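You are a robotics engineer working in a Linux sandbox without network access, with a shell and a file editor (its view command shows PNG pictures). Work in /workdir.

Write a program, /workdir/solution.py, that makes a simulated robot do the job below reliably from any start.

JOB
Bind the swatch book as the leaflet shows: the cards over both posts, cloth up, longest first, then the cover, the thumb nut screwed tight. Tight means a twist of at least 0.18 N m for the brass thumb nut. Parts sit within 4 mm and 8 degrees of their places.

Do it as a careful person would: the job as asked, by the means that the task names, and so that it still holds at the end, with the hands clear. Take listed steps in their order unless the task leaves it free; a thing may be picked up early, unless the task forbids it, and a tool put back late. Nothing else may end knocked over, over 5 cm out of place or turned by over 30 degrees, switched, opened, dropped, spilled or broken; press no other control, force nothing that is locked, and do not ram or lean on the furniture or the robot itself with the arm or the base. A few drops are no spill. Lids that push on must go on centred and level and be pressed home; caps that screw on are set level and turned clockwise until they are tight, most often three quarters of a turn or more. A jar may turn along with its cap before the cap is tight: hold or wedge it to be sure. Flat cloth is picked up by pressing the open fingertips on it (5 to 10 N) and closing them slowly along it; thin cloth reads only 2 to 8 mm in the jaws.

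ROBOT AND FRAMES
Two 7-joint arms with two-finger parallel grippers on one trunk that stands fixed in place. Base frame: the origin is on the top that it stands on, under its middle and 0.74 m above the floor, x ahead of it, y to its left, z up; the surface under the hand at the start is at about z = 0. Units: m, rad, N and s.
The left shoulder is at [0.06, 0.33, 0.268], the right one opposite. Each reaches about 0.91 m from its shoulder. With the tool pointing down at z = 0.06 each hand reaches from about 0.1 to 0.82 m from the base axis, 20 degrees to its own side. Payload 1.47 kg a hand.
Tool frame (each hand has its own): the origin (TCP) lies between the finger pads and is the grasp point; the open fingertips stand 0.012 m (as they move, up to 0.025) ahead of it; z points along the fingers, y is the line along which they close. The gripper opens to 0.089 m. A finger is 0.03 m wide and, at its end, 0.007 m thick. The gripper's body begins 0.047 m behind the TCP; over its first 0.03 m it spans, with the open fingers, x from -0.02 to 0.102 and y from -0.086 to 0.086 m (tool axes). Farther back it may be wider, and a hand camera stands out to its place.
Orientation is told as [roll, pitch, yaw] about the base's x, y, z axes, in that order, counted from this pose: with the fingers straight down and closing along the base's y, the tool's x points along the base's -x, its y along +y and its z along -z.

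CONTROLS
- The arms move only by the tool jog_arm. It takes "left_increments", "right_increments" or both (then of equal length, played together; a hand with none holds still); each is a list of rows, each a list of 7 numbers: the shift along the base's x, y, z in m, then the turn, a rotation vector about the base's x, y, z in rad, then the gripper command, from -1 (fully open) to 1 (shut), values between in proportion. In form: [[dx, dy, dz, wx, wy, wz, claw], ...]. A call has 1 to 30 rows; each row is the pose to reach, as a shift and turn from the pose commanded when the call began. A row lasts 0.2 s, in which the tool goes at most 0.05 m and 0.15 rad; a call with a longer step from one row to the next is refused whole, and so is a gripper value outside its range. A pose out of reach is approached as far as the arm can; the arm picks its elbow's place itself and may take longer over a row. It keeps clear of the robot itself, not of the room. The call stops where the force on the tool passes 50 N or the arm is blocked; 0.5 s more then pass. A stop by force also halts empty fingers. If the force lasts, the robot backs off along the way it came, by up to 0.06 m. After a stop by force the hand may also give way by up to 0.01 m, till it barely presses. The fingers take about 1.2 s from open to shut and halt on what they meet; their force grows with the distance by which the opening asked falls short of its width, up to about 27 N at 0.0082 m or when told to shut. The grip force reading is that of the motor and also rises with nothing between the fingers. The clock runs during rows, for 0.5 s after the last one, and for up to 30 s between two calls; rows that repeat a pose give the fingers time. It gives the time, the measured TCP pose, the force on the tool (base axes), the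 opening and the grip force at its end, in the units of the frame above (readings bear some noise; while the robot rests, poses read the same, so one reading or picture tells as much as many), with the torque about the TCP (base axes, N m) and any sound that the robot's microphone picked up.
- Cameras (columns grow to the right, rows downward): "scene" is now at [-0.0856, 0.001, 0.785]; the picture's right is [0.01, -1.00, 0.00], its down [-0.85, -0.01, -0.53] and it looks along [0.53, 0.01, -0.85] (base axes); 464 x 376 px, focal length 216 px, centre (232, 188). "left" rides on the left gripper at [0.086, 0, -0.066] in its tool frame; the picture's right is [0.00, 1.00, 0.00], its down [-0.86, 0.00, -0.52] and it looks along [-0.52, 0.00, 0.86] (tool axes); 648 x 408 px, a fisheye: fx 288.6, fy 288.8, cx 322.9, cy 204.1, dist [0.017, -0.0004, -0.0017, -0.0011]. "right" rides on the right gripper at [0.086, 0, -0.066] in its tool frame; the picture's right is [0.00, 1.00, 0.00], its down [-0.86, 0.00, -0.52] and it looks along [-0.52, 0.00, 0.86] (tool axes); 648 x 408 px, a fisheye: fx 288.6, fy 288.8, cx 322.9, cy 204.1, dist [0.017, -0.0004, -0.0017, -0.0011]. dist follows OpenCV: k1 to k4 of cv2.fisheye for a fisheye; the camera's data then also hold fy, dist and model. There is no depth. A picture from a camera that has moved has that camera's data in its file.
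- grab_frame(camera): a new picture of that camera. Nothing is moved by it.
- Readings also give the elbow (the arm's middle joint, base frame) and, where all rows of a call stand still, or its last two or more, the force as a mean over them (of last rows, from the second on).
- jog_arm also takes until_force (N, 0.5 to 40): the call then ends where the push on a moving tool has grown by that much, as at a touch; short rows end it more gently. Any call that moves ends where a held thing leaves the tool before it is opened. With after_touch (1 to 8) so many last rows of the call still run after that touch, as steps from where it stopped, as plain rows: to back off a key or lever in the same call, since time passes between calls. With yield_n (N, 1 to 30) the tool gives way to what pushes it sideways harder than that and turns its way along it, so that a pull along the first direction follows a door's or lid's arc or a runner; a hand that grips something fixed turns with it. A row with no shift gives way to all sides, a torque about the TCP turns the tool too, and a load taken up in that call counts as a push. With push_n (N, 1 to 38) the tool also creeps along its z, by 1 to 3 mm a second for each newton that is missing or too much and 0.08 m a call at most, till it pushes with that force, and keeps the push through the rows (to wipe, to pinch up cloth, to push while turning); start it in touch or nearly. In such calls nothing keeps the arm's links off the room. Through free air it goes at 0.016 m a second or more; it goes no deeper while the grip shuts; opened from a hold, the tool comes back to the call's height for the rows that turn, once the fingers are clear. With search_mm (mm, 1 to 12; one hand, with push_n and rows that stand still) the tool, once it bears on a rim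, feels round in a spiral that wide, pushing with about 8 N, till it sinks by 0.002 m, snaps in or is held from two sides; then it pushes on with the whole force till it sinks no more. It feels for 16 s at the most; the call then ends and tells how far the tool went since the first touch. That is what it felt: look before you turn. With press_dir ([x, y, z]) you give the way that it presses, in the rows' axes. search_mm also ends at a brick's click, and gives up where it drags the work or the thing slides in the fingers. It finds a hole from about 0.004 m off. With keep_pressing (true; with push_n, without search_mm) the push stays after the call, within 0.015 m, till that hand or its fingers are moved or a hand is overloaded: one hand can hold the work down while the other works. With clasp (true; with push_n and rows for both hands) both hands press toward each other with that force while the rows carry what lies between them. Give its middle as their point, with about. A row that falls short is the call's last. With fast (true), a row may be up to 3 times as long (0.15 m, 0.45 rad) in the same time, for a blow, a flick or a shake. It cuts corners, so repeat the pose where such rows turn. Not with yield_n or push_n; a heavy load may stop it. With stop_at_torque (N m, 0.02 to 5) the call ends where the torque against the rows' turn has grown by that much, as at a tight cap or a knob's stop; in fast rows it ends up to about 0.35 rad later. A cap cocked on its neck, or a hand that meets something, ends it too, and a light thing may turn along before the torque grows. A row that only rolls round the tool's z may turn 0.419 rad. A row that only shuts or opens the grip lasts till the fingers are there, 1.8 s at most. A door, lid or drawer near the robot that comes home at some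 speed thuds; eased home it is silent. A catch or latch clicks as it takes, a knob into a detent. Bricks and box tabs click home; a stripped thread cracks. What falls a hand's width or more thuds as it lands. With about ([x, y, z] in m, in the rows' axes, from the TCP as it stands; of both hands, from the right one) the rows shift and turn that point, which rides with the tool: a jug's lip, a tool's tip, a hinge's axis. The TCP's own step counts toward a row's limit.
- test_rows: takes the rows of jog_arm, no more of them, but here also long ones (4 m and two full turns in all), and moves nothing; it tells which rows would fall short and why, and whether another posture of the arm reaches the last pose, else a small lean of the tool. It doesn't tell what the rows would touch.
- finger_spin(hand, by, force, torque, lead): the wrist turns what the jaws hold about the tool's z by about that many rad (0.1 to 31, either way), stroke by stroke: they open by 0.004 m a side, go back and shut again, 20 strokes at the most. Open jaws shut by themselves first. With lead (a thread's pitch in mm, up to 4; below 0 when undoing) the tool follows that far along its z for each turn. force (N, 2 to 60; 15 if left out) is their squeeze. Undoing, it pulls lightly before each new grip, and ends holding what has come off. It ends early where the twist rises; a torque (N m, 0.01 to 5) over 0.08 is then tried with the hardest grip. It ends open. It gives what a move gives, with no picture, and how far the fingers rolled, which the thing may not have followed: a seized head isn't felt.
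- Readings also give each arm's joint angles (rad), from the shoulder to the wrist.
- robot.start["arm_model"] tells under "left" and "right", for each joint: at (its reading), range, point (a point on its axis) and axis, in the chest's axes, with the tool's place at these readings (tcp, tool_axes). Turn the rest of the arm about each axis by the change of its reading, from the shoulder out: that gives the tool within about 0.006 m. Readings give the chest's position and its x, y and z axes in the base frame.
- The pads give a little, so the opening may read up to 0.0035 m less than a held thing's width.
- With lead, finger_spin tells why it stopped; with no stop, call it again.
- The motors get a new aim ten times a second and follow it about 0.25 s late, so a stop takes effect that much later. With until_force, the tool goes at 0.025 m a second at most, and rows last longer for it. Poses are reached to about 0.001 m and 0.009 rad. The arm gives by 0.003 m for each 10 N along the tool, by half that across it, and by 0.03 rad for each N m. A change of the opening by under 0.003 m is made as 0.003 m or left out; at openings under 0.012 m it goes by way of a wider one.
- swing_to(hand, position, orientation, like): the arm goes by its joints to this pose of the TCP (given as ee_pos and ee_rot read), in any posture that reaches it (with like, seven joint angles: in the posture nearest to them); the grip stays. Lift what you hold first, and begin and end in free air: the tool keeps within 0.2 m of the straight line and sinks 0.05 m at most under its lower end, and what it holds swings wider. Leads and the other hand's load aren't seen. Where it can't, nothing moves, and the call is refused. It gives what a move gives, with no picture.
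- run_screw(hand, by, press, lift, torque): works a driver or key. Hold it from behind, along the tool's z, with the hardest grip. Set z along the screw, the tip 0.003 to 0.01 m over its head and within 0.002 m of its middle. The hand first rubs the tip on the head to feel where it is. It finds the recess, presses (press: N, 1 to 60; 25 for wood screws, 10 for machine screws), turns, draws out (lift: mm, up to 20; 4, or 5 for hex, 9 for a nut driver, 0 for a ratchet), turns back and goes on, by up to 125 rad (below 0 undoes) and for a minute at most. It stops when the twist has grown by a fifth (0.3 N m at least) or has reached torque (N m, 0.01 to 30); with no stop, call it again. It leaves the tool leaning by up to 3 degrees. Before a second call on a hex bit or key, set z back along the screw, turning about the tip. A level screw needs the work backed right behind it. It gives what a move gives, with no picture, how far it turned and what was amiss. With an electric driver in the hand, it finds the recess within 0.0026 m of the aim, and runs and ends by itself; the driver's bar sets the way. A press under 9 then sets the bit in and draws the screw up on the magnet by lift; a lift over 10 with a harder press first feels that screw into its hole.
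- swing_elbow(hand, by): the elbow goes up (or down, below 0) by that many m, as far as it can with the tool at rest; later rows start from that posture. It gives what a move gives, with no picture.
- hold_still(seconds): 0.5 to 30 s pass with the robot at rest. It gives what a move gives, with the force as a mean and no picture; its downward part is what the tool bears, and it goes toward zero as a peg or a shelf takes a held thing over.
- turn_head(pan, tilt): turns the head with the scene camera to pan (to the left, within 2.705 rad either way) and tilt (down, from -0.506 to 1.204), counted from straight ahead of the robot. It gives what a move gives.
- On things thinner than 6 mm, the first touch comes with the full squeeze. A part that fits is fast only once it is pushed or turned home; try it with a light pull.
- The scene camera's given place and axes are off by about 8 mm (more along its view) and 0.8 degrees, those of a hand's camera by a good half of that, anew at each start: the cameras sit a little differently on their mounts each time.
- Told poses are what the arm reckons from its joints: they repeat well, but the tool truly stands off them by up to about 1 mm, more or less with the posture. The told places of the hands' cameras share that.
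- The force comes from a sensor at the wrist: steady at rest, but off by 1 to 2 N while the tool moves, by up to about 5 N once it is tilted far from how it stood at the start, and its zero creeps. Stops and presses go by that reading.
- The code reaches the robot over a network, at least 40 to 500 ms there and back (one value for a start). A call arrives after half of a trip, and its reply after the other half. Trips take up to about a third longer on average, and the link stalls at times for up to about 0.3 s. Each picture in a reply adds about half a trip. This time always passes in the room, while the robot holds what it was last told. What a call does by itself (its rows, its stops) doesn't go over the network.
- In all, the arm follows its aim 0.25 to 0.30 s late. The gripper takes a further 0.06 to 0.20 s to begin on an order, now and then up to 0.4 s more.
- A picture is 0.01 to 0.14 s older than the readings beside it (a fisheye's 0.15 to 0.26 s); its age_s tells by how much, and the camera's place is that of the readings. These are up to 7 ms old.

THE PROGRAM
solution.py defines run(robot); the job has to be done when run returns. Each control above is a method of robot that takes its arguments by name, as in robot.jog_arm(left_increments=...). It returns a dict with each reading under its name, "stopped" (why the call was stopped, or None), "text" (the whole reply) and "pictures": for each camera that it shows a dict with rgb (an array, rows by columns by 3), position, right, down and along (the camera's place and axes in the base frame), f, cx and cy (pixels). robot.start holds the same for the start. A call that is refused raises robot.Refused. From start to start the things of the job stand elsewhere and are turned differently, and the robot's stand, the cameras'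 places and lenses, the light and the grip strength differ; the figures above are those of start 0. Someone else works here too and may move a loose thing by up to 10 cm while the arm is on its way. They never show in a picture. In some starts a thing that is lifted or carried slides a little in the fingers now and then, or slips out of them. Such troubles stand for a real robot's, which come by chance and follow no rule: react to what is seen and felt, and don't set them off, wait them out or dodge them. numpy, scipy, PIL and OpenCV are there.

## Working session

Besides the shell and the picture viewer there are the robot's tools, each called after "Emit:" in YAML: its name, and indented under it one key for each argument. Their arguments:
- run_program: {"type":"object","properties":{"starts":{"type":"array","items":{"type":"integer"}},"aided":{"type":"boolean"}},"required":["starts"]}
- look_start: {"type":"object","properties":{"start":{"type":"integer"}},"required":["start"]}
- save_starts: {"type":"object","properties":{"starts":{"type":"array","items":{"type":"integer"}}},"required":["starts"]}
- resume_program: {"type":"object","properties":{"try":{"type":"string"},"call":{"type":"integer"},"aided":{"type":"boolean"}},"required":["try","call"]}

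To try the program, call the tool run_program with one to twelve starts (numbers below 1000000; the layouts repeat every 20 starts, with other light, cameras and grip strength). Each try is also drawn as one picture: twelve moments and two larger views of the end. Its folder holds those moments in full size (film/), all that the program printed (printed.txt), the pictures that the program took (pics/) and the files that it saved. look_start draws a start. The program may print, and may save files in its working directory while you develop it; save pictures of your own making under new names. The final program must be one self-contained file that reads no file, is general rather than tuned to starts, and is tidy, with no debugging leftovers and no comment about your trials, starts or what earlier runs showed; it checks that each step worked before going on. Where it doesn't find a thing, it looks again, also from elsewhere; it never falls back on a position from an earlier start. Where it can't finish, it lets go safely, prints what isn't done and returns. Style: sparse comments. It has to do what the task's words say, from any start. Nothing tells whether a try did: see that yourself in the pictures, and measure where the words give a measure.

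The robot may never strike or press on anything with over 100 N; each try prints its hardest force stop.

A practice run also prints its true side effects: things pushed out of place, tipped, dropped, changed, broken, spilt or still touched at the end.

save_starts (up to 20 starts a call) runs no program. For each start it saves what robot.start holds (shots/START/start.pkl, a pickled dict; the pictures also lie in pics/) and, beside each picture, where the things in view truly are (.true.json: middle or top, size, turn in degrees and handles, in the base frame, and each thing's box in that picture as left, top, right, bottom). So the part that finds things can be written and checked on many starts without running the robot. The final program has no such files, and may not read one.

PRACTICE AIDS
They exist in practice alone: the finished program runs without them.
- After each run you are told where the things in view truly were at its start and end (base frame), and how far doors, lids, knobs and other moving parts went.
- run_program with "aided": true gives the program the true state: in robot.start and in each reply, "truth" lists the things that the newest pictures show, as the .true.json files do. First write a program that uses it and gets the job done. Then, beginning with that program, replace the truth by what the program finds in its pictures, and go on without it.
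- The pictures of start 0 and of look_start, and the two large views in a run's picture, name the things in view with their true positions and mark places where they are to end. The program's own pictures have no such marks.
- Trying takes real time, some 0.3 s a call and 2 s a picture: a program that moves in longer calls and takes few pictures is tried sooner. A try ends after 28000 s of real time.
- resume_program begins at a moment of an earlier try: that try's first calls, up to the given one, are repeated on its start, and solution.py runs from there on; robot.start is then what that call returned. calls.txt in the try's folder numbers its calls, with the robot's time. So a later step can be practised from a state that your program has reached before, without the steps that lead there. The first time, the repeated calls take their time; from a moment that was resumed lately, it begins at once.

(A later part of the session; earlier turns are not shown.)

Emit:
run_program:
  starts: [32,33]

```text
start 32: the program ran to its end; ended at 782 s after 473 calls; force stops 0; side effects: none; picture: runs/021_start32/film.png
truly, at the start (base frame, m): green swatch card middle [0.332, 0.085, 0.038], turned -90.0 degrees; orange swatch card middle [0.434, -0.19, 0.038], turned -90.0 degrees; cream swatch card middle [0.439, 0.255, 0.038], turned -90.0 degrees; blue swatch card middle [0.315, 0.17, 0.038], turned -90.0 degrees; yellow swatch card middle [0.45, -0.105, 0.038], turned -90.0 degrees; purple swatch card middle [0.455, 0.17, 0.038], turned -90.0 degrees; teal swatch card middle [0.299, -0.105, 0.038], turned -90.0 degrees; red swatch card middle [0.293, 0.255, 0.038], turned -90.0 degrees; pink swatch card middle [0.472, 0.085, 0.038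], turned -90.0 degrees; black book cover middle [0.282, -0.19, 0.04], turned -90.0 degrees; brass thumb nut middle [0.36, -0.275, 0.035], turned -90.0 degrees; swatch book back middle [0.38, -0.01, 0.061], turned -90.0 degrees; swatch book leaflet middle [0.643, 0.017, 0.133], turned -92.0 degrees; swatch work board middle [0.38, -0.01, 0.018], turned -90.0 degrees; checked neckerchief middle [0.542, -0.518, 0.021], its own corners [[0.514, -0.556, 0.001], [0.441, -0.469, 0.004], [0.515, -0.456, 0.025], [0.67, -0.607, 0.001]], 26% lying open; teal t-shirt middle [0.527, 0.504, 0.036], its own corners (two of the hem, then the upper outer ends) [[0.519, 0.522, 0.025], [0.513, 0.502, 0.005], [0.588, 0.485, 0.005], [0.423, 0.48, 0.012]], the middle of its top edge [0.524, 0.442, 0.005], 19% lying open
truly, at the end (base frame, m): green swatch card middle [0.379, -0.01, 0.039], turned -91.0 degrees; orange swatch card middle [0.385, -0.01, 0.043], turned -91.0 degrees; cream swatch card middle [0.391, -0.01, 0.047], turned -91.0 degrees; blue swatch card middle [0.397, -0.011, 0.051], turned -90.0 degrees; yellow swatch card middle [0.401, -0.01, 0.055], turned -91.0 degrees; purple swatch card middle [0.407, -0.011, 0.059], turned -91.0 degrees; teal swatch card middle [0.413, -0.011, 0.063], turned -91.0 degrees; red swatch card middle [0.418, -0.011, 0.067], turned -91.0 degrees; pink swatch card middle [0.423, -0.011, 0.071], turned -91.0 degrees; black book cover middle [0.429, -0.011, 0.077], turned -91.0 degrees; brass thumb nut middle [0.44, -0.01, 0.088], turned -138.0 degrees; teal t-shirt middle [0.527, 0.504, 0.036], its own corners (two of the hem, then the upper outer ends) [[0.519, 0.522, 0.025], [0.513, 0.502, 0.005], [0.588, 0.485, 0.005], [0.423, 0.48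, 0.012]], the middle of its top edge [0.524, 0.442, 0.005], 19% lying open; sample basket middle [0.52, 0.5, 0.03], turned -90.0 degrees; checked neckerchief middle [0.542, -0.518, 0.021], its own corners [[0.514, -0.556, 0.001], [0.441, -0.469, 0.004], [0.515, -0.456, 0.025], [0.67, -0.607, 0.001]], 26% lying open; swatch book back middle [0.38, -0.01, 0.061], turned -90.0 degrees; swatch work board middle [0.38, -0.01, 0.018], turned -90.0 degrees
the 150 mm card is on
the 138 mm card is on
the 131 mm card is on
the 117 mm card is on
the 106 mm card is on
the 95 mm card is on
the 84 mm card is on
the 73 mm card is on
the 66 mm card is on
the cover is on
the thumb nut is tightened with 0.27 N m
the thumb nut is on

start 33: the program ran to its end; ended at 956 s after 614 calls; force stops 0; side effects: none; picture: runs/021_start33/film.png
truly, at the start (base frame, m): green swatch card middle [0.332, 0.135, 0.038], turned -90.0 degrees; orange swatch card middle [0.434, -0.14, 0.038], turned -90.0 degrees; cream swatch card middle [0.439, 0.305, 0.038], turned -90.0 degrees; blue swatch card middle [0.315, 0.22, 0.038], turned -90.0 degrees; yellow swatch card middle [0.45, -0.055, 0.038], turned -90.0 degrees; purple swatch card middle [0.455, 0.22, 0.038], turned -90.0 degrees; teal swatch card middle [0.299, -0.055, 0.038], turned -90.0 degrees; red swatch card middle [0.293, 0.305, 0.038], turned -90.0 degrees; pink swatch card middle [0.472, 0.135, 0.038], turned -90.0 degrees; black book cover middle [0.282, -0.14, 0.04], turned -90.0 degrees; brass thumb nut middle [0.36, -0.225, 0.035], turned -90.0 degrees; swatch book back middle [0.38, 0.04, 0.061], turned -90.0 degrees; swatch work board middle [0.38, 0.04, 0.018], turned -90.0 degrees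; swatch book leaflet middle [0.633, 0.043, 0.133], turned -91.0 degrees
truly, at the end (base frame, m): green swatch card middle [0.381, 0.042, 0.039], turned -91.0 degrees; orange swatch card middle [0.386, 0.042, 0.043], turned -91.0 degrees; cream swatch card middle [0.392, 0.041, 0.047], turned -91.0 degrees; blue swatch card middle [0.397, 0.041, 0.051], turned -91.0 degrees; yellow swatch card middle [0.402, 0.041, 0.055], turned -90.0 degrees; purple swatch card middle [0.407, 0.041, 0.059], turned -90.0 degrees; teal swatch card middle [0.413, 0.04, 0.063], turned -90.0 degrees; red swatch card middle [0.418, 0.04, 0.067], turned -90.0 degrees; pink swatch card middle [0.424, 0.04, 0.071], turned -90.0 degrees; black book cover middle [0.43, 0.041, 0.077], turned -90.0 degrees; brass thumb nut middle [0.44, 0.041, 0.088], turned -140.0 degrees; teal t-shirt middle [0.527, 0.554, 0.036], its own corners (two of the hem, then the upper outer ends) [[0.519, 0.572, 0.025], [0.513, 0.552, 0.005], [0.588, 0.535, 0.005], [0.423, 0.53, 0.012]], the middle of its top edge [0.524, 0.492, 0.005], 19% lying open; sample basket middle [0.52, 0.55, 0.03], turned -90.0 degrees; checked neckerchief middle [0.542, -0.468, 0.021], its own corners [[0.514, -0.506, 0.001], [0.441, -0.419, 0.004], [0.515, -0.406, 0.025], [0.67, -0.557, 0.001]], 26% lying open; swatch book back middle [0.38, 0.041, 0.061], turned -90.0 degrees; swatch work board middle [0.38, 0.04, 0.018], turned -90.0 degrees
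the 151 mm card is on
the 140 mm card is on
the 131 mm card is on
the 117 mm card is on
the 107 mm card is on
the 95 mm card is on
the 85 mm card is on
the 73 mm card is on
the 66 mm card is on
the cover is on
Stopped: the thumb nut is not tight (0.18 N m, -3 mm over the cover). Not done: the thumb nut.
```

```bash
cd /workdir && ls runs/021_start33 runs/021_start33/pics | head -30; tail -n 190 runs/021_start33/calls.txt | cut -c1-260
```

```text
runs/021_start33:
calls.txt
film
film.png
pics
printed.txt
solution.py

runs/021_start33/pics:
000_left.json
000_left.png
000_right.json
000_right.png
000_scene.json
000_scene.png
005_left.json
005_left.png
007_left.json
007_left.png
009_left.json
009_left.png
012_left.json
012_left.png
014_left.json
014_left.png
017_left.json
017_left.png
023_right.json
023_right.png
025_right.json
425 714.0 s hold_still
426 715.1 s jog_arm
427 716.3 s hold_still
428 717.4 s jog_arm
429 718.6 s hold_still
430 719.7 s jog_arm
431 720.9 s hold_still
432 722.0 s jog_arm
433 723.3 s hold_still
434 724.4 s jog_arm
435 725.6 s hold_still
436 726.8 s jog_arm
437 727.9 s hold_still
438 729.1 s jog_arm
439 730.3 s hold_still
440 731.4 s jog_arm
441 732.6 s hold_still
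442 733.7 s jog_arm
443 734.9 s hold_still
444 736.0 s jog_arm
445 737.3 s hold_still
446 738.9 s jog_arm
447 744.0 s jog_arm
448 745.3 s hold_still
449 747.2 s jog_arm
450 748.1 s jog_arm
451 749.3 s hold_still
452 750.5 s jog_arm
453 751.7 s hold_still
454 752.8 s jog_arm
455 754.0 s hold_still
456 755.1 s jog_arm
457 756.3 s hold_still
458 757.5 s jog_arm
459 758.7 s hold_still
460 759.8 s jog_arm
461 761.0 s hold_still
462 762.1 s jog_arm
463 763.3 s hold_still
464 764.6 s jog_arm
465 766.4 s jog_arm
466 767.6 s hold_still
467 769.5 s jog_arm
468 770.5 s jog_arm
469 771.7 s hold_still
470 772.8 s jog_arm
471 774.0 s hold_still
472 775.1 s jog_arm
473 776.4 s hold_still
474 777.5 s jog_arm
475 778.7 s hold_still
476 779.8 s jog_arm
477 781.0 s hold_still
478 782.1 s jog_arm
479 783.3 s hold_still
480 784.4 s jog_arm
481 785.6 s hold_still
482 787.2 s jog_arm
483 788.9 s jog_arm
484 790.1 s hold_still
485 792.0 s jog_arm
486 793.0 s jog_arm
487 794.2 s hold_still
488 795.4 s jog_arm
489 796.5 s hold_still
490 797.7 s jog_arm
491 798.9 s hold_still
492 800.0 s jog_arm
493 801.2 s hold_still
494 802.4 s jog_arm
495 803.6 s hold_still
496 804.7 s jog_arm
497 805.9 s hold_still
498 807.0 s jog_arm
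499 808.2 s hold_still
500 810.2 s jog_arm
501 811.9 s jog_arm
502 813.1 s hold_still
503 815.0 s jog_arm
504 816.2 s jog_arm
505 817.4 s hold_still
506 818.5 s jog_arm
507 819.7 s hold_still
508 820.8 s jog_arm
509 822.0 s hold_still
510 823.2 s jog_arm
511 824.4 s hold_still
512 825.5 s jog_arm
513 826.7 s hold_still
514 827.8 s jog_arm
515 829.0 s hold_still
516 830.2 s jog_arm
517 831.4 s hold_still
518 832.9 s jog_arm
519 834.7 s jog_arm
520 836.0 s hold_still
521 837.9 s jog_arm
522 839.0 s jog_arm
523 840.2 s hold_still
524 841.4 s jog_arm
525 842.5 s hold_still
526 843.7 s jog_arm
527 844.9 s hold_still
528 846.0 s jog_arm
529 847.2 s hold_still
530 848.3 s jog_arm
531 849.5 s hold_still
532 850.6 s jog_arm
533 851.8 s hold_still
534 853.0 s jog_arm
535 854.1 s hold_still
536 855.7 s jog_arm
537 857.4 s jog_arm
538 858.6 s hold_still
539 860.6 s jog_arm
540 861.7 s jog_arm
541 862.9 s hold_still
542 864.0 s jog_arm
543 865.2 s hold_still
544 866.4 s jog_arm
545 867.6 s hold_still
546 868.7 s jog_arm
547 869.9 s hold_still
548 871.0 s jog_arm
549 872.2 s hold_still
550 873.4 s jog_arm
551 874.6 s hold_still
552 876.1 s jog_arm
553 877.9 s jog_arm
554 879.1 s hold_still
555 881.0 s jog_arm
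556 882.2 s jog_arm
557 883.4 s hold_still
558 884.5 s jog_arm
559 885.7 s hold_still
560 886.8 s jog_arm
561 888.0 s hold_still
562 889.2 s jog_arm
563 890.3 s hold_still
564 891.5 s jog_arm
565 892.7 s hold_still
566 893.9 s jog_arm
567 895.1 s hold_still
568 896.2 s jog_arm
569 897.4 s hold_still
570 899.0 s jog_arm
571 900.7 s jog_arm
572 901.9 s hold_still
573 903.6 s jog_arm
574 904.9 s jog_arm
575 906.1 s hold_still
576 907.2 s jog_arm
577 908.4 s hold_still
578 909.5 s jog_arm
579 910.7 s hold_still
580 911.8 s jog_arm
581 913.0 s hold_still
582 914.2 s jog_arm
583 915.3 s hold_still
584 916.5 s jog_arm
585 917.7 s hold_still
586 918.8 s jog_arm
587 920.0 s hold_still
588 921.5 s jog_arm
589 923.4 s jog_arm
590 924.6 s hold_still
591 926.6 s jog_arm
592 927.8 s jog_arm
593 929.0 s hold_still
594 930.2 s jog_arm
595 931.4 s hold_still
596 932.5 s jog_arm
597 933.6 s hold_still
598 934.8 s jog_arm
599 936.0 s hold_still
600 937.1 s jog_arm
601 938.3 s hold_still
602 939.4 s jog_arm
603 940.6 s hold_still
604 941.8 s jog_arm
605 943.0 s hold_still
606 944.5 s jog_arm
607 945.6 s jog_arm
608 946.6 s jog_arm
609 948.5 s jog_arm
610 948.9 s grab_frame
611 950.5 s jog_arm
612 950.7 s grab_frame
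613 952.3 s jog_arm
614 955.4 s jog_arm
```

View /workdir/runs/021_start33/film.png

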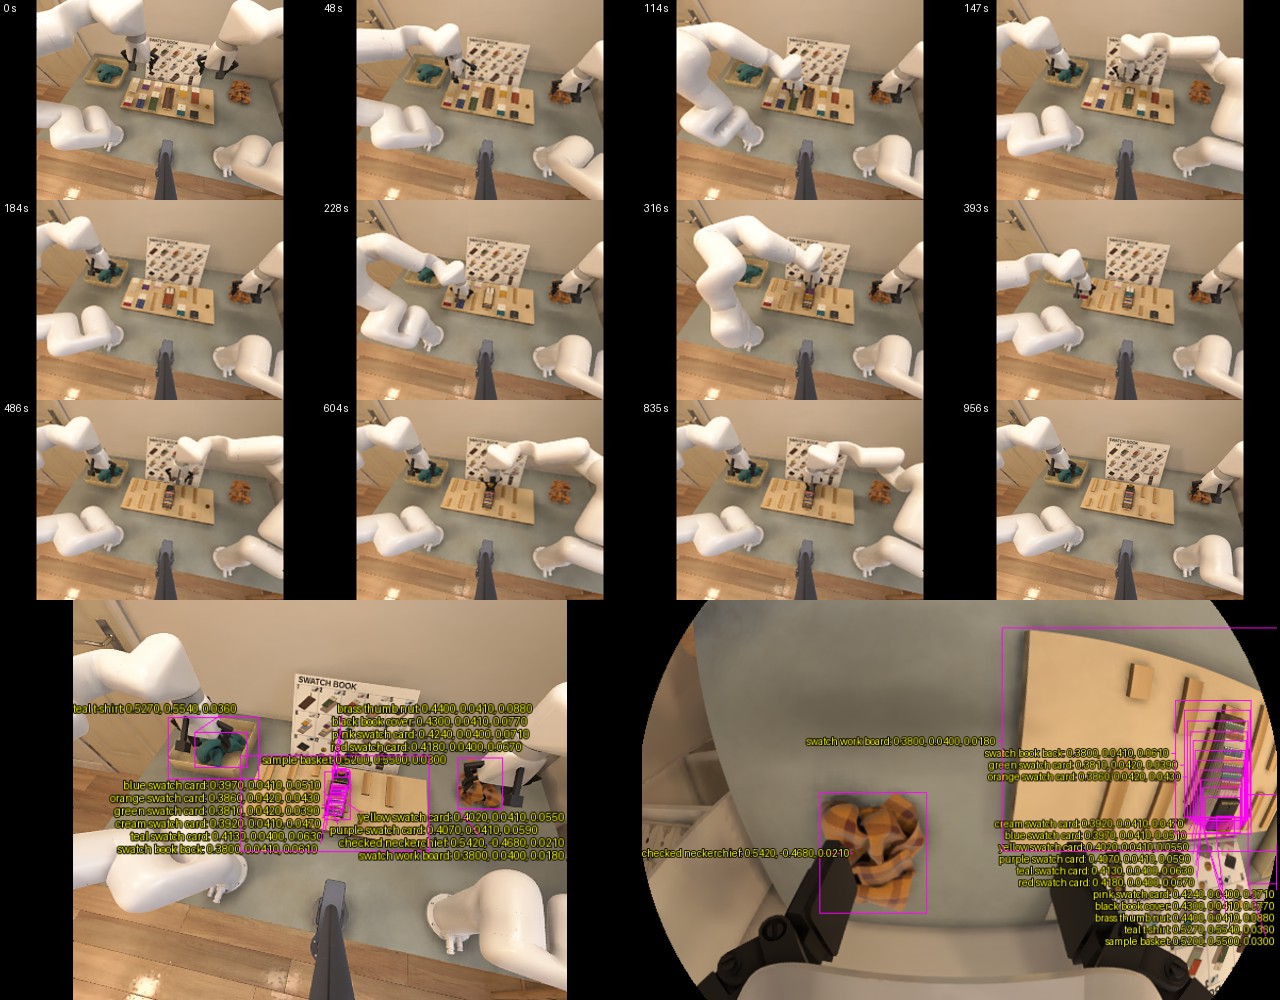

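```bash
cd /workdir; ls -la --time-style=full-iso runs/021_start32 runs/021_start33 | cut -c24-; ls -la --time-style=full-iso solution.py; nproc; uptime; grep -n grab_frame runs/021_start33/calls.txt | tail -8; sed -n 355,425p runs/021_start33/calls.txt | tr '\n' ';'; for r in runs/018_start2*; do echo $r; grep -E 'tighten' $r/log.txt | cut -c1-200 | tail -14; done
```

```text
nt    4096 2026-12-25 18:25:50.686391116 +0000 .
nt    4096 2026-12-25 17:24:28.166264200 +0000 ..
nt    9778 1970-01-01 00:00:00.000000000 +0000 calls.txt
nt    4096 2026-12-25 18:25:50.578391112 +0000 film
nt 1299859 1970-01-01 00:00:00.000000000 +0000 film.png
nt   12288 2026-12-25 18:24:45.690594146 +0000 pics
nt     271 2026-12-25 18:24:45.822388881 +0000 printed.txt
nt   60476 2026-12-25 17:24:27.515904071 +0000 solution.py



nt    4096 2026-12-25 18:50:04.898441235 +0000 .
nt    4096 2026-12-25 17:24:28.166264200 +0000 ..
nt   12783 1970-01-01 00:00:00.000000000 +0000 calls.txt
nt    4096 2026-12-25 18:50:04.666441227 +0000 film
nt 1414247 1970-01-01 00:00:00.000000000 +0000 film.png
nt   12288 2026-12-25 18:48:57.134397772 +0000 pics
nt     305 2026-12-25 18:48:57.258438903 +0000 printed.txt
nt   60476 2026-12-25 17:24:28.175399910 +0000 solution.py
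-rw-r--r-- 1 agent agent 60476 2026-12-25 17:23:07.135608158 +0000 solution.py
2
 18:50:39 up 10:36,  0 users,  load average: 0.00, 0.00, 0.00
338:338 496.8 s grab_frame
340:340 499.3 s grab_frame
342:342 502.1 s grab_frame
349:349 509.1 s grab_frame
353:353 513.5 s grab_frame
355:355 515.3 s grab_frame
610:610 948.9 s grab_frame
612:612 950.7 s grab_frame
355 515.3 s grab_frame;356 517.6 s jog_arm;357 519.1 s jog_arm;358 520.3 s hold_still;359 522.0 s jog_arm;360 527.2 s jog_arm;361 528.7 s jog_arm;362 534.0 s jog_arm;363 535.2 s hold_still;364 537.2 s jog_arm;365 542.3 s jog_arm;366 543.9 s jog_arm;367 549.2 s jog_arm;368 550.4 s hold_still;369 552.4 s jog_arm;370 557.6 s jog_arm;371 559.0 s jog_arm;372 564.3 s jog_arm;373 565.5 s hold_still;374 567.4 s jog_arm;375 572.6 s jog_arm;376 574.1 s jog_arm;377 579.4 s jog_arm;378 580.6 s hold_still;379 582.4 s jog_arm;380 587.5 s jog_arm;381 588.8 s jog_arm;382 594.2 s jog_arm;383 595.4 s hold_still;384 597.4 s jog_arm;385 602.5 s jog_arm;386 604.1 s jog_arm;387 609.4 s jog_arm;388 610.6 s hold_still;389 612.3 s jog_arm;390 617.5 s jog_arm;391 619.0 s jog_arm;392 624.4 s jog_arm;393 625.5 s hold_still;394 627.5 s jog_arm;395 632.6 s jog_arm;396 634.1 s jog_arm;397 639.5 s jog_arm;398 640.7 s hold_still;399 642.6 s jog_arm;400 647.7 s jog_arm;401 649.3 s jog_arm;402 654.6 s jog_arm;403 655.8 s hold_still;404 657.8 s jog_arm;405 662.9 s jog_arm;406 664.5 s jog_arm;407 669.8 s jog_arm;408 671.0 s hold_still;409 673.0 s jog_arm;410 678.2 s jog_arm;411 679.8 s jog_arm;412 685.1 s jog_arm;413 686.3 s hold_still;414 688.0 s jog_arm;415 693.5 s jog_arm;416 695.1 s jog_arm;417 700.4 s jog_arm;418 701.6 s hold_still;419 703.3 s jog_arm;420 708.0 s jog_arm;421 709.3 s hold_still;422 710.5 s jog_arm;423 711.6 s hold_still;424 712.8 s jog_arm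;425 714.0 s hold_still;runs/018_start20
421 719.5 tighten<screw<add r [440.4  39.2 108.1] rot[-0.003, 0.0, -1.74] F[-0.1, -0.1, 0.3] T[0.02, -0.02, 0.09] op27.9 [] 
423 721.8 tighten<screw<add r [440.4  39.2 108.1] rot[-0.004, 0.0, -1.812] F[-0.2, -0.1, 0.5] T[0.01, -0.01, 0.09] op27.9 [] 
425 724.1 tighten<screw<add r [440.4  39.2 108.1] rot[-0.004, 0.002, -1.879] F[-0.4, -0.1, 0.5] T[0.01, -0.02, 0.15] op27.9 [] 
427 726.4 tighten<screw<add r [440.4  39.2 108.1] rot[-0.004, 0.0, -1.952] F[0.0, 0.0, 0.4] T[0.03, -0.03, 0.08] op27.9 [] 
429 728.7 tighten<screw<add r [440.4  39.2 108.1] rot[-0.003, 0.0, -2.023] F[0.0, 0.4, 0.5] T[-0.03, -0.06, 0.06] op27.6 [] 
430 ## tighten -> 0.0800  (best 0.00 of 0)
437 742.0 tighten<screw<add r [439.9  39.3 108.7] rot[-0.002, 0.002, -0.1] F[-0.5, 0.6, 0.6] T[-0.01, -0.03, 0.16] op26.7 [] 
439 744.2 tighten<screw<add r [440.   39.3 108.7] rot[-0.001, 0.002, -0.173] F[-0.2, 0.1, 0.5] T[0.03, -0.03, 0.17] op26.7 [] 
441 746.5 tighten<screw<add r [440.   39.3 108.7] rot[0.0, 0.002, -0.241] F[0.0, -0.4, 0.4] T[0.04, -0.04, 0.19] op27.3 [] 
443 748.8 tighten<screw<add r [439.9  39.4 108.7] rot[0.0, 0.002, -0.307] F[-0.1, -0.2, 0.4] T[0.03, -0.03, 0.21] op27.3 [] 
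445 751.1 tighten<screw<add r [439.8  39.4 108.6] rot[0.0, 0.002, -0.374] F[-0.1, 0.1, 0.3] T[0.02, -0.02, 0.26] op27.3 [] 
447 753.5 tighten<screw<add r [439.8  39.4 108.6] rot[0.0, 0.002, -0.447] F[-0.1, 0.0, 0.6] T[0.03, -0.03, 0.32] op27.3 [] 
449 755.8 tighten<screw<add r [439.9  39.4 108.6] rot[0.0, 0.002, -0.513] F[0.1, -0.2, 0.5] T[0.02, -0.03, 0.3] op27.3 [] 
450 ## tighten -> 0.2450  (best 0.00 of 0)
runs/018_start21
421 658.1 tighten<screw<add r [440.1  -8.5 108.6] rot[0.004, 0.0, -1.758] F[-1.2, -1.2, 0.2] T[0.05, -0.11, 0.06] op27.6 [] 
423 660.1 tighten<screw<add r [440.   -9.2 108. ] rot[0.0, -0.002, -1.831] F[-0.4, -1.6, -0.1] T[0.08, 0.01, 0.08] op27.6 [] 
425 662.9 tighten<screw<add r [440.2  -8.3 108.6] rot[0.003, -0.004, -1.899] F[-0.4, -2.1, 0.3] T[-0.01, -0.08, 0.06] op27.6 [] 
427 664.9 tighten<screw<add r [440.3  -7.9 108.7] rot[0.002, -0.005, -1.969] F[-2.8, -0.3, 0.2] T[0.05, -0.02, 0.11] op27.6 [] 
429 666.9 tighten<screw<add r [440.2  -8.  108.8] rot[0.0, -0.005, -2.038] F[-1.3, 0.0, -0.1] T[0.04, -0.04, 0.06] op27.1 [] 
430 ## tighten -> 0.1025  (best 0.00 of 0)
437 679.3 tighten<screw<add r [441.6  -7.7 109.5] rot[-0.005, 0.0, -0.08] F[-0.4, -1.4, 0.2] T[0.05, -0.07, 0.13] op27.1 [] 
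439 681.3 tighten<screw<add r [441.6  -7.8 109.5] rot[-0.005, -0.002, -0.145] F[-0.2, -1.3, 0.4] T[0.05, -0.07, 0.16] op27.1 [] 
441 683.3 tighten<screw<add r [441.5  -8.1 109.5] rot[-0.006, -0.002, -0.216] F[0.1, -1.5, 0.1] T[0.02, -0.03, 0.18] op26.8 [] 
443 685.4 tighten<screw<add r [441.6  -8.1 109.6] rot[-0.009, -0.002, -0.285] F[0.0, -1.6, 0.2] T[0.05, -0.02, 0.26] op27.1 [] 
445 687.4 tighten<screw<add r [441.6  -8.6 109.5] rot[-0.005, -0.002, -0.356] F[-0.2, -3.2, 0.7] T[-0.01, -0.06, 0.26] op27.1 [] 
447 689.4 tighten<screw<add r [441.6  -8.  109.7] rot[-0.011, -0.003, -0.422] F[-0.5, -2.8, 0.4] T[-0.08, -0.08, 0.27] op27.1 [] 
449 691.4 tighten<screw<add r [441.5  -8.3 109.7] rot[-0.009, 0.0, -0.494] F[0.1, -3.0, 0.1] T[-0.02, -0.02, 0.33] op27.1 [] 
450 ## tighten -> 0.2550  (best 0.00 of 0)
runs/018_start22
438 751.7 tighten<screw<add r [439.8  -9.2 108.4] rot[-0.002, -0.002, -1.689] F[0.1, 0.7, 0.3] T[-0.02, -0.01, 0.02] op27.5 [] 
440 754.1 tighten<screw<add r [439.8  -9.5 108.3] rot[-0.002, -0.002, -1.761] F[-0.3, 0.2, 0.3] T[-0.02, 0.01, 0.03] op27.3 [] 
442 756.5 tighten<screw<add r [439.8  -9.5 108.3] rot[-0.002, -0.002, -1.833] F[-0.4, 0.3, 0.7] T[-0.01, -0.03, 0.04] op27.3 [] 
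444 758.8 tighten<screw<add r [439.8  -9.5 108.3] rot[-0.002, -0.002, -1.902] F[0.0, -0.1, 0.5] T[-0.04, -0.04, 0.09] op27.3 [] 
446 761.1 tighten<screw<add r [439.8  -9.4 108.3] rot[-0.002, -0.002, -1.97] F[0.0, -0.2, 0.6] T[0.0, 0.0, 0.07] op27.3 [] 
448 763.5 tighten<screw<add r [439.8  -9.4 108.3] rot[-0.002, -0.001, -2.041] F[0.2, 0.4, 0.9] T[-0.08, -0.03, 0.13] op27.3 [] 
450 765.9 tighten<screw<add r [439.8  -9.6 108.3] rot[-0.002, -0.001, -2.108] F[-0.1, -0.1, 0.4] T[-0.02, -0.03, 0.08] op27.3 [] 
452 768.2 tighten<screw<add r [439.8  -9.7 108.3] rot[-0.002, -0.002, -2.178] F[-0.1, -0.1, 0.5] T[-0.05, -0.01, 0.16] op26.7 [] 
454 770.5 tighten<screw<add r [439.9  -9.7 108.3] rot[-0.002, -0.002, -2.248] F[0.6, -0.3, 0.5] T[-0.01, 0.03, 0.13] op27.3 [] 
456 772.8 tighten<screw<add r [439.9  -9.6 108.3] rot[-0.002, -0.002, -2.316] F[0.4, -0.1, 0.4] T[0.04, -0.01, 0.17] op27.3 [] 
458 775.2 tighten<screw<add r [440.   -9.6 108.3] rot[-0.002, -0.002, -2.388] F[0.7, 0.6, 0.6] T[-0.11, 0.03, 0.21] op27.3 [] 
460 777.5 tighten<screw<add r [440.   -9.6 108.3] rot[-0.002, -0.002, -2.454] F[1.2, 0.0, 0.4] T[0.05, 0.07, 0.21] op27.3 [] 
462 779.9 tighten<screw<add r [440.1  -9.5 108.3] rot[-0.002, -0.002, -2.522] F[0.3, 0.4, 0.2] T[-0.03, -0.03, 0.27] op27.3 [] 
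463 ## tighten -> 0.2075  (best 0.00 of 0)
runs/018_start23
434 796.9 tighten<screw<add r [441.3  -9.5 109.1] rot[-0.002, 0.004, -0.045] F[0.0, -0.8, 0.5] T[0.05, -0.02, 0.07] op27.1 [] 
436 799.5 tighten<screw<add r [441.3  -9.6 109.1] rot[-0.002, 0.003, -0.113] F[0.2, -0.8, 0.1] T[0.06, -0.03, 0.11] op27.1 [] 
438 801.9 tighten<screw<add r [441.3  -9.7 109.1] rot[-0.002, 0.004, -0.182] F[-0.2, -0.9, 0.8] T[0.06, 0.02, 0.14] op27.1 [] 
440 804.5 tighten<screw<add r [441.3  -9.8 109. ] rot[-0.001, 0.005, -0.255] F[-0.2, -0.8, 0.7] T[0.07, -0.02, 0.11] op26.9 [] 
442 807.0 tighten<screw<add r [441.4  -9.6 109.1] rot[-0.005, 0.005, -0.321] F[-0.4, -2.8, 1.3] T[-0.03, -0.02, 0.16] op26.9 [] 
444 809.6 tighten<screw<add r [441.1 -10.1 108.8] rot[-0.002, 0.005, -0.391] F[-0.3, -1.4, 0.2] T[0.06, -0.05, 0.16] op27.1 [] 
446 812.1 tighten<screw<add r [441.1 -10.  108.8] rot[0.0, 0.005, -0.457] F[0.5, -1.2, 0.2] T[0.04, -0.17, 0.13] op27.1 [] 
447 ## tighten -> 0.1275  (best 0.00 of 0)
454 823.9 tighten<screw<add r [441.1  -9.7 108.1] rot[0.0, 0.002, 0.035] F[0.1, -1.0, 0.5] T[0.01, -0.05, 0.21] op27.1 [] 
456 826.4 tighten<screw<add r [441.1  -9.9 108.1] rot[0.0, 0.002, -0.035] F[0.0, -1.1, 0.2] T[0.03, -0.07, 0.17] op27.1 [] 
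458 828.9 tighten<screw<add r [441.2  -9.9 108.1] rot[-0.003, 0.003, -0.107] F[-0.3, -2.9, 0.9] T[0.04, -0.07, 0.19] op27.1 [] 
460 831.4 tighten<screw<add r [441.3 -10.4 108.1] rot[-0.002, 0.004, -0.169] F[-0.1, -1.6, 0.6] T[-0.02, -0.08, 0.21] op27.1 [] 
462 834.0 tighten<screw<add r [441.3 -10.6 108.1] rot[0.002, 0.007, -0.241] F[-0.1, -3.0, 0.4] T[-0.01, -0.01, 0.39] op27.1 [] 
463 ## tighten -> 0.2250  (best 0.00 of 0)
```

```bash
cd /workdir && cp solution.py sol_021.py && cat > solution.py <<'P'
import numpy as np
def run(robot):
    st={'r':robot.start}
    def jog(wz,claw,rest=1,**o):
        n=max(1,int(np.ceil(abs(wz)/0.14)))
        rows=[[0,0,0,0,0,wz*min(k/n,1),claw] for k in range(1,n+rest+1)]
        st['r']=robot.jog_arm(right_increments=rows,**o); return st['r']
    def show(tag,n=3,sec=0.5):
        T=[st['r']['right_wrist_torque'][2]]
        for _ in range(n):
            st['r']=robot.hold_still(seconds=sec); T.append(st['r']['right_wrist_torque'][2])
        r=st['r']
        print(tag,'z%.1f yaw%.2f'%(r['right_ee_pos'][2]*1000,r['right_ee_rot'][2]),'op%.1f'%(r['right_opening']*1000),'g',r['right_finger_force'],r['right_force'],T,'%.3f'%np.mean(T))
    OPEN=1-2*0.042/0.089
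    show('zero',7); show('zero2s',4,2)
    jog(0,1,2); show('grip',5)
    jog(-2.3,1); show('turned')
    for k in range(7):
        jog(-0.1,1); show('a',2)
    jog(0,OPEN); show('open',5)
    jog(3.0,OPEN); show('zero',5)
    jog(0,1,2); show('grip',5)
    for k in range(12):
        jog(-0.1,1); show('b',2)
    jog(0,OPEN); show('open',5)
    r=robot.finger_spin(hand='right',by=2,force=30,torque=0.3,lead=1); st['r']=r
    print(r['text'][-700:]); show('after',3)
    jog(0,1,2); show('grip',3)
    for k in range(8):
        jog(-0.1,1); show('c',2)
    jog(0,OPEN); show('open',3)
    robot.jog_arm(right_increments=[[0,0,0.03,0,0,0,OPEN]]); robot.grab_frame(camera='right')
P
```

```text
(no output)
```

Emit:
resume_program:
  try: "021_start33"
  call: 418

```text
start 33: the program ran to its end; ended at 898 s after 140 calls; force stops 0; side effects: none; picture: runs/022_start33/film.png
truly, at the start (base frame, m): green swatch card middle [0.332, 0.135, 0.038], turned -90.0 degrees; orange swatch card middle [0.434, -0.14, 0.038], turned -90.0 degrees; cream swatch card middle [0.439, 0.305, 0.038], turned -90.0 degrees; blue swatch card middle [0.315, 0.22, 0.038], turned -90.0 degrees; yellow swatch card middle [0.45, -0.055, 0.038], turned -90.0 degrees; purple swatch card middle [0.455, 0.22, 0.038], turned -90.0 degrees; teal swatch card middle [0.299, -0.055, 0.038], turned -90.0 degrees; red swatch card middle [0.293, 0.305, 0.038], turned -90.0 degrees; pink swatch card middle [0.472, 0.135, 0.038], turned -90.0 degrees; black book cover middle [0.282, -0.14, 0.04], turned -90.0 degrees; brass thumb nut middle [0.36, -0.225, 0.035], turned -90.0 degrees; swatch book back middle [0.38, 0.04, 0.061], turned -90.0 degrees; swatch work board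 middle [0.38, 0.04, 0.018], turned -90.0 degrees; swatch book leaflet middle [0.633, 0.043, 0.133], turned -91.0 degrees
truly, at the end (base frame, m): green swatch card middle [0.38, 0.041, 0.039], turned -91.0 degrees; orange swatch card middle [0.385, 0.041, 0.043], turned -91.0 degrees; cream swatch card middle [0.391, 0.041, 0.047], turned -91.0 degrees; blue swatch card middle [0.396, 0.041, 0.051], turned -91.0 degrees; yellow swatch card middle [0.401, 0.041, 0.055], turned -90.0 degrees; purple swatch card middle [0.407, 0.041, 0.059], turned -90.0 degrees; teal swatch card middle [0.412, 0.04, 0.063], turned -90.0 degrees; red swatch card middle [0.417, 0.04, 0.067], turned -90.0 degrees; pink swatch card middle [0.423, 0.04, 0.071], turned -90.0 degrees; black book cover middle [0.429, 0.041, 0.077], turned -90.0 degrees; brass thumb nut middle [0.44, 0.04, 0.088], turned -133.0 degrees; swatch book back middle [0.38, 0.041, 0.061], turned -90.0 degrees; swatch work board middle [0.38, 0.04, 0.018], turned -90.0 degrees; swatch book leaflet middle [0.633, 0.043, 0.133], turned -91.0 degrees; teal t-shirt middle [0.527, 0.554, 0.036], its own corners (two of the hem, then the upper outer ends) [[0.519, 0.572, 0.025], [0.513, 0.552, 0.005], [0.588, 0.535, 0.005], [0.423, 0.53, 0.012]], the middle of its top edge [0.524, 0.492, 0.005], 19% lying open; sample basket middle [0.52, 0.55, 0.03], turned -90.0 degrees
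7.6 g 23.4 [0.3, -0.9, 0.3] [0.24, 0.15, 0.13] 0.173
b z108.7 yaw-0.10 op28.0 g 23.6 [-0.6, -0.3, 0.2] [0.21, 0.15, 0.13] 0.163
b z108.5 yaw-0.21 op28.0 g 24.0 [0.0, -1.9, 0.5] [0.16, 0.14, 0.13] 0.143
b z108.4 yaw-0.30 op27.6 g 23.9 [-0.4, -0.1, 0.2] [0.07, 0.05, 0.05] 0.057
b z108.4 yaw-0.41 op27.3 g 24.0 [-0.6, -2.9, 0.8] [0.18, 0.15, 0.13] 0.153
b z108.4 yaw-0.50 op27.6 g 24.0 [-0.7, -0.6, 0.0] [0.25, 0.16, 0.13] 0.180
b z108.3 yaw-0.60 op28.0 g 24.0 [-0.6, -0.1, 0.4] [0.2, 0.14, 0.13] 0.157
b z108.5 yaw-0.71 op28.0 g 23.6 [-1.3, 0.6, -0.1] [0.16, 0.12, 0.1] 0.127
b z108.3 yaw-0.81 op27.6 g 23.6 [0.7, -1.5, 0.3] [0.12, 0.1, 0.09] 0.103
b z108.2 yaw-0.91 op27.3 g 24.1 [-0.5, 1.3, 0.1] [0.01, 0.0, -0.01] 0.000
b z108.2 yaw-1.00 op27.3 g 23.6 [-2.2, 0.0, 0.2] [0.25, 0.17, 0.13] 0.183
b z108.3 yaw-1.10 op27.6 g 24.2 [-0.1, 0.4, 0.2] [0.24, 0.16, 0.14] 0.180
open z108.2 yaw-1.11 op42.0 g 0.1 [-0.1, 0.8, -0.1] [0.02, 0.02, 0.02, 0.02, 0.02, 0.02] 0.020
ng: 0.0889
left_finger_force: 0.1
left_joint angles: [0.644, -0.826, -0.74, 2.496, -0.536, 1.353, -2.925]
left_elbow: [-0.07, 0.472, 0.4952]
right_ee_pos: [0.44, 0.0389, 0.1078]
right_ee_rot: [0.002, 0.0, -2.086]
right_force: [-0.5, 0.6, 0.0]
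right_mean force: [-0.4, 0.41, 0.08]
right_wrist_torque: [-0.08, -0.08, 0.02]
right_opening: 0.0416
right_finger_force: 0.0
right_joint angles: [2.855, -0.84, -1.854, 1.901, -0.906, 1.147, 0.3]
right_elbow: [0.2929, -0.3461, 0.453]
chest position: [0.0, -0.0001, 0.268]
chest axes: [[1.0, 0.0, 0.0], [0.0, 1.0, 0.0], [0.0, 0.0, 1.0]]
head pan, tilt: [0.197, 1.03]
fingers rolled: 0.838
strokes: 2
stopped: the twist at the wrist rose to the torque asked for
after z107.8 yaw-2.09 op41.6 g 0.1 [-0.3, 0.6, 0.0] [0.02, 0.02, 0.02, 0.02] 0.020
grip z107.8 yaw-2.08 op27.3 g 24.2 [-0.4, 0.5, 0.3] [0.02, 0.02, 0.02, 0.03] 0.022
c z107.8 yaw-2.18 op27.6 g 23.6 [0.3, 0.8, 0.3] [0.22, 0.15, 0.14] 0.170
c z107.7 yaw-2.28 op28.0 g 23.7 [0.1, 1.3, 0.1] [0.17, 0.14, 0.14] 0.150
c z107.7 yaw-2.38 op28.0 g 24.2 [-0.4, 0.1, 0.0] [0.12, 0.1, 0.1] 0.107
c z107.7 yaw-2.48 op27.6 g 24.3 [-0.4, 0.9, 0.3] [0.05, 0.03, 0.03] 0.037
c z107.7 yaw-2.58 op27.3 g 24.4 [0.1, 0.6, 0.5] [0.22, 0.16, 0.15] 0.177
c z107.7 yaw-2.68 op27.6 g 24.1 [0.1, 0.3, 0.4] [0.26, 0.17, 0.15] 0.193
c z107.6 yaw-2.78 op28.0 g 24.3 [-0.3, 0.4, 0.3] [0.19, 0.16, 0.14] 0.163
c z107.7 yaw-2.89 op28.0 g 23.7 [1.7, -0.9, 0.1] [0.18, 0.15, 0.15] 0.160
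open z107.8 yaw-2.89 op42.0 g 0.1 [-0.6, 0.7, 0.0] [0.02, 0.02, 0.02, 0.02] 0.020
```

```bash
cd /workdir; head -c 3000 runs/022_start33/printed.txt; for r in runs/018_start2*; do grep -E ' screw|grip<screw' $r/log.txt | cut -c1-170 | sed -n '30,38p'; done | head -40
```

```text
zero z108.2 yaw0.09 op42.0 g 0.0 [-0.3, 0.4, 0.7] [0.02, 0.02, 0.02, 0.02, 0.02, 0.02, 0.02, 0.02] 0.020
zero2s z108.2 yaw0.09 op42.0 g 0.1 [-0.3, 0.5, 0.6] [0.02, 0.02, 0.02, 0.02, 0.02] 0.020
grip z108.2 yaw0.09 op27.6 g 23.6 [0.0, -1.3, 0.5] [0.01, 0.01, 0.01, 0.01, 0.0, 0.0] 0.007
turned z108.5 yaw-2.20 op26.9 g 23.6 [0.1, -0.1, 0.6] [0.12, 0.09, 0.09, 0.08] 0.095
a z108.4 yaw-2.31 op27.3 g 23.5 [0.1, -0.4, 0.6] [0.23, 0.12, 0.1] 0.150
a z108.3 yaw-2.41 op27.3 g 24.5 [2.0, -0.8, 0.6] [0.26, 0.16, 0.13] 0.183
a z108.3 yaw-2.51 op27.3 g 23.4 [2.1, -1.0, 0.4] [0.29, 0.19, 0.15] 0.210
a z108.3 yaw-2.60 op27.6 g 23.9 [0.5, -1.9, 0.7] [0.23, 0.16, 0.14] 0.177
a z108.3 yaw-2.70 op28.0 g 24.0 [0.4, -1.5, 0.5] [0.21, 0.16, 0.15] 0.173
a z108.3 yaw-2.80 op28.0 g 23.8 [-0.5, -0.5, 0.3] [0.13, 0.12, 0.12] 0.123
a z108.2 yaw-2.91 op27.6 g 23.8 [0.7, -2.0, 0.7] [0.08, 0.08, 0.08] 0.080
open z108.3 yaw-2.91 op41.6 g 0.1 [-0.5, 0.5, 0.2] [0.02, 0.02, 0.02, 0.01, 0.01, 0.02] 0.017
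zero z108.8 yaw0.09 op41.6 g 0.1 [-0.5, 0.6, 0.0] [0.02, 0.02, 0.02, 0.02, 0.02, 0.02] 0.020
grip z108.7 yaw0.09 op27.3 g 23.9 [-0.1, -1.5, 0.3] [0.02, 0.02, 0.03, 0.03, 0.03, 0.03] 0.027
b z108.7 yaw-0.00 op27.6 g 23.4 [0.3, -0.9, 0.3] [0.24, 0.15, 0.13] 0.173
b z108.7 yaw-0.10 op28.0 g 23.6 [-0.6, -0.3, 0.2] [0.21, 0.15, 0.13] 0.163
b z108.5 yaw-0.21 op28.0 g 24.0 [0.0, -1.9, 0.5] [0.16, 0.14, 0.13] 0.143
b z108.4 yaw-0.30 op27.6 g 23.9 [-0.4, -0.1, 0.2] [0.07, 0.05, 0.05] 0.057
b z108.4 yaw-0.41 op27.3 g 24.0 [-0.6, -2.9, 0.8] [0.18, 0.15, 0.13] 0.153
b z108.4 yaw-0.50 op27.6 g 24.0 [-0.7, -0.6, 0.0] [0.25, 0.16, 0.13] 0.180
b z108.3 yaw-0.60 op28.0 g 24.0 [-0.6, -0.1, 0.4] [0.2, 0.14, 0.13] 0.157
b z108.5 yaw-0.71 op28.0 g 23.6 [-1.3, 0.6, -0.1] [0.16, 0.12, 0.1] 0.127
b z108.3 yaw-0.81 op27.6 g 23.6 [0.7, -1.5, 0.3] [0.12, 0.1, 0.09] 0.103
b z108.2 yaw-0.91 op27.3 g 24.1 [-0.5, 1.3, 0.1] [0.01, 0.0, -0.01] 0.000
b z108.2 yaw-1.00 op27.3 g 23.6 [-2.2, 0.0, 0.2] [0.25, 0.17, 0.13] 0.183
b z108.3 yaw-1.10 op27.6 g 24.2 [-0.1, 0.4, 0.2] [0.24, 0.16, 0.14] 0.180
open z108.2 yaw-1.11 op42.0 g 0.1 [-0.1, 0.8, -0.1] [0.02, 0.02, 0.02, 0.02, 0.02, 0.02] 0.020
ng: 0.0889
left_finger_force: 0.1
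left_joint angles: [0.644, -0.826, -0.74, 2.496, -0.536, 1.353, -2.925]
left_elbow: [-0.07, 0.472, 0.4952]
right_ee_pos: [0.44, 0.0389, 0.1078]
right_ee_rot: [0.002, 0.0, -2.086]
right_force: [-0.5, 0.6, 0.0]
right_mean force: [-0.4, 0.41, 0.08]
right_wrist_torque: [-0.08, -0.08, 0.02]
right_opening: 0.0416
right_finger_force: 0.0
right_joint angles: [2.855, -0.84, -1.854, 1.901, -0.906, 1.147, 0.3]
right_elbow: [0.2929, -0.3461, 0.453]
chest position: [0.0, -0.0001, 0.268]
chest axes: [[1.0, 0.0, 0.0], [0.0, 1.0, 0.0], [0.0, 0.0, 1.0]]
head pan, tilt: [0.197, 1.03]
fingers rolled: 0.838
strokes: 2
stopped: the twist at the wrist rose to the torque asked for
after z107.8 yaw-2.09 op41.6 g 0.1 [-0.3, 0.6, 0.0] [0.02, 0.02, 0.02, 0.02] 0.020
grip z107.8 yaw-2.08 op27.3 g 24.2 [-0.4, 0.5, 0.3] [0.02, 404 671.7 screw<add<run r [440.5  39.1 108.5] rot[-0.002, -0.003, -2.899] F[-0.5, 0.4, 0.5] T[0.0, -0.05, 0.02] op27.6 ['stop_at_torque'] 
406 678.5 screw<add<run r [440.   38.6 108.6] rot[0.003, 0.0, 0.103] F[-0.4, 0.0, 0.3] T[-0.01, -0.05, -0.01] op41.7 [] 
407 680.4 grip<screw<add r [439.9  39.  108.8] rot[0.005, 0.0, 0.103] F[-0.4, 1.9, 0.8] T[0.03, -0.05, 0.02] op27.3 [] 
409 687.9 screw<add<run r [440.5  39.1 108.4] rot[0.0, -0.002, -2.901] F[-0.4, 0.6, 0.6] T[-0.02, -0.05, 0.01] op27.3 ['stop_at_torque'] 
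411 694.7 screw<add<run r [440.2  38.9 108.6] rot[-0.002, 0.0, 0.099] F[-0.3, 0.0, 0.2] T[-0.01, -0.03, 0.01] op42.3 [] 
412 696.6 grip<screw<add r [440.1  39.2 108.6] rot[-0.002, 0.0, 0.099] F[-0.3, 1.5, 0.3] T[-0.03, -0.03, 0.01] op27.6 [] 
414 703.3 screw<add<run r [440.5  39.1 108.1] rot[-0.002, -0.002, -2.903] F[-0.4, 0.2, 0.6] T[0.02, -0.03, 0.01] op27.6 ['stop_at_torque'] 
416 710.1 screw<add<run r [440.3  38.5 107.8] rot[0.0, -0.002, 0.099] F[-0.2, 0.0, 0.4] T[-0.01, -0.03, 0.0] op42.0 [] 
417 712.0 grip<screw<add r [440.3  39.  108.6] rot[0.002, -0.002, 0.099] F[-1.0, 1.8, 1.0] T[0.02, -0.01, 0.01] op27.9 [] 
404 612.2 screw<add<run r [440.7  -8.  108.5] rot[0.003, -0.005, -2.894] F[-2.9, -0.6, 0.0] T[0.03, -0.01, 0.01] op27.6 ['stop_at_torque'] 
406 619.5 screw<add<run r [440.4  -8.3 108.3] rot[0.002, -0.002, 0.1] F[0.2, -0.2, 0.0] T[0.03, 0.02, 0.0] op41.5 [] 
407 621.3 grip<screw<add r [440.5  -8.5 108.3] rot[0.0, -0.002, 0.1] F[0.3, -1.2, 0.4] T[0.03, 0.04, 0.0] op27.1 [] 
409 627.3 screw<add<run r [440.3  -8.5 108. ] rot[-0.004, -0.004, -2.897] F[-2.2, -0.6, -0.1] T[0.06, 0.01, -0.01] op27.1 ['stop_at_torque'] 
411 633.8 screw<add<run r [440.9  -7.8 108.5] rot[0.003, 0.002, 0.1] F[-0.3, -0.3, -0.1] T[0.04, -0.06, 0.0] op42.4 [] 
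412 635.4 grip<screw<add r [441.   -8.2 108.6] rot[0.002, 0.002, 0.1] F[0.2, -2.2, 0.4] T[0.02, -0.04, 0.0] op28.1 [] 
414 642.2 screw<add<run r [440.1  -8.4 108. ] rot[-0.003, -0.004, -2.901] F[-1.8, -0.8, 0.2] T[0.02, -0.04, -0.01] op28.1 ['stop_at_torque'] 
416 648.7 screw<add<run r [440.4  -7.6 108.1] rot[0.001, 0.002, 0.1] F[0.0, -0.4, 0.1] T[0.06, -0.03, 0.01] op41.5 [] 
417 650.3 grip<screw<add r [441.4  -8.1 108.4] rot[-0.001, 0.002, 0.1] F[1.5, -2.2, 0.2] T[0.05, -0.06, -0.02] op28.1 [] 
421 703.3 screw<add<run r [439.6 -10.  108. ] rot[-0.002, 0.0, -2.895] F[-0.2, 0.0, 0.2] T[-0.01, 0.0, -0.03] op27.3 ['stop_at_torque'] 
423 711.0 screw<add<run r [440.1  -9.4 108. ] rot[-0.002, -0.005, 0.099] F[-0.1, -0.1, 0.4] T[0.01, -0.01, -0.02] op42.4 [] 
424 712.9 grip<screw<add r [440.   -9.4 108. ] rot[-0.002, -0.005, 0.099] F[0.0, 0.4, 0.6] T[-0.01, 0.0, 0.01] op27.5 [] 
426 719.3 screw<add<run r [439.7  -9.8 107.7] rot[-0.002, -0.005, -2.897] F[-0.2, 0.0, 0.3] T[-0.01, -0.04, 0.0] op27.3 ['stop_at_torque'] 
428 726.1 screw<add<run r [440.   -9.7 108.3] rot[-0.002, -0.002, 0.101] F[-0.2, 0.0, 0.5] T[0.0, -0.04, -0.01] op42.4 [] 
429 727.9 grip<screw<add r [440.   -9.7 108.3] rot[-0.002, -0.004, 0.101] F[0.2, 0.0, 0.4] T[0.05, 0.02, -0.01] op28.1 [] 
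431 734.8 screw<add<run r [439.5  -9.8 108.1] rot[-0.004, -0.003, -2.899] F[-0.4, 0.2, 0.2] T[-0.01, -0.1, -0.02] op28.1 ['stop_at_torque'] 
433 741.6 screw<add<run r [440.6  -9.4 108.9] rot[0.002, -0.005, 0.101] F[-0.3, 0.5, 0.2] T[-0.08, -0.05, -0.02] op42.1 [] 
434 743.6 grip<screw<add r [440.6  -9.4 108.8] rot[0.002, -0.005, 0.101] F[-0.1, 0.6, 0.5] T[-0.06, -0.02, -0.02] op27.5 [] 
399 720.5 screw<add<run r [439.9  -9.4 107.9] rot[-0.003, 0.004, -2.904] F[-0.2, -0.5, 0.3] T[0.0, -0.06, -0.02] op27.6 ['stop_at_torque'] 
401 727.6 screw<add<run r [439.9  -9.1 108.6] rot[0.0, 0.004, 0.096] F[-0.4, 0.0, 0.3] T[-0.01, -0.08, 0.0] op41.5 [] 
402 729.7 grip<screw<add r [439.9  -9.4 108.5] rot[0.0, 0.004, 0.096] F[-0.4, -1.5, 0.4] T[-0.02, -0.08, 0.01] op27.1 [] 
404 736.1 screw<add<run r [439.8  -9.4 108. ] rot[0.0, 0.003, -2.904] F[0.0, 0.2, 0.7] T[-0.01, -0.07, 0.02] op27.1 ['stop_at_torque'] 
406 743.2 screw<add<run r [439.9  -9.1 108.2] rot[-0.002, 0.003, 0.096] F[-0.2, -0.4, 0.3] T[0.04, -0.03, -0.01] op42.5 [] 
407 745.2 grip<screw<add r [440.   -9.4 108.2] rot[-0.002, 0.003, 0.096] F[0.2, -1.6, 0.6] T[0.0, -0.03, 0.01] op27.6 [] 
409 752.6 screw<add<run r [439.7  -9.2 108.1] rot[0.0, 0.005, -2.898] F[-0.5, -1.6, 0.4] T[-0.07, -0.11, 0.02] op27.6 ['stop_at_torque'] 
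411 760.5 screw<add<run r [439.8  -9.  108.1] rot[0.002, 0.005, 0.094] F[-0.3, -0.3, 0.5] T[0.04, -0.06, -0.01] op41.5 [] 
412 762.5 grip<screw<add r [440.   -9.4 108.2] rot[0.0, 0.005, 0.1] F[0.0, -1.9, 0.8] T[0.0, -0.07, -0.04] op28.1 [] 
```

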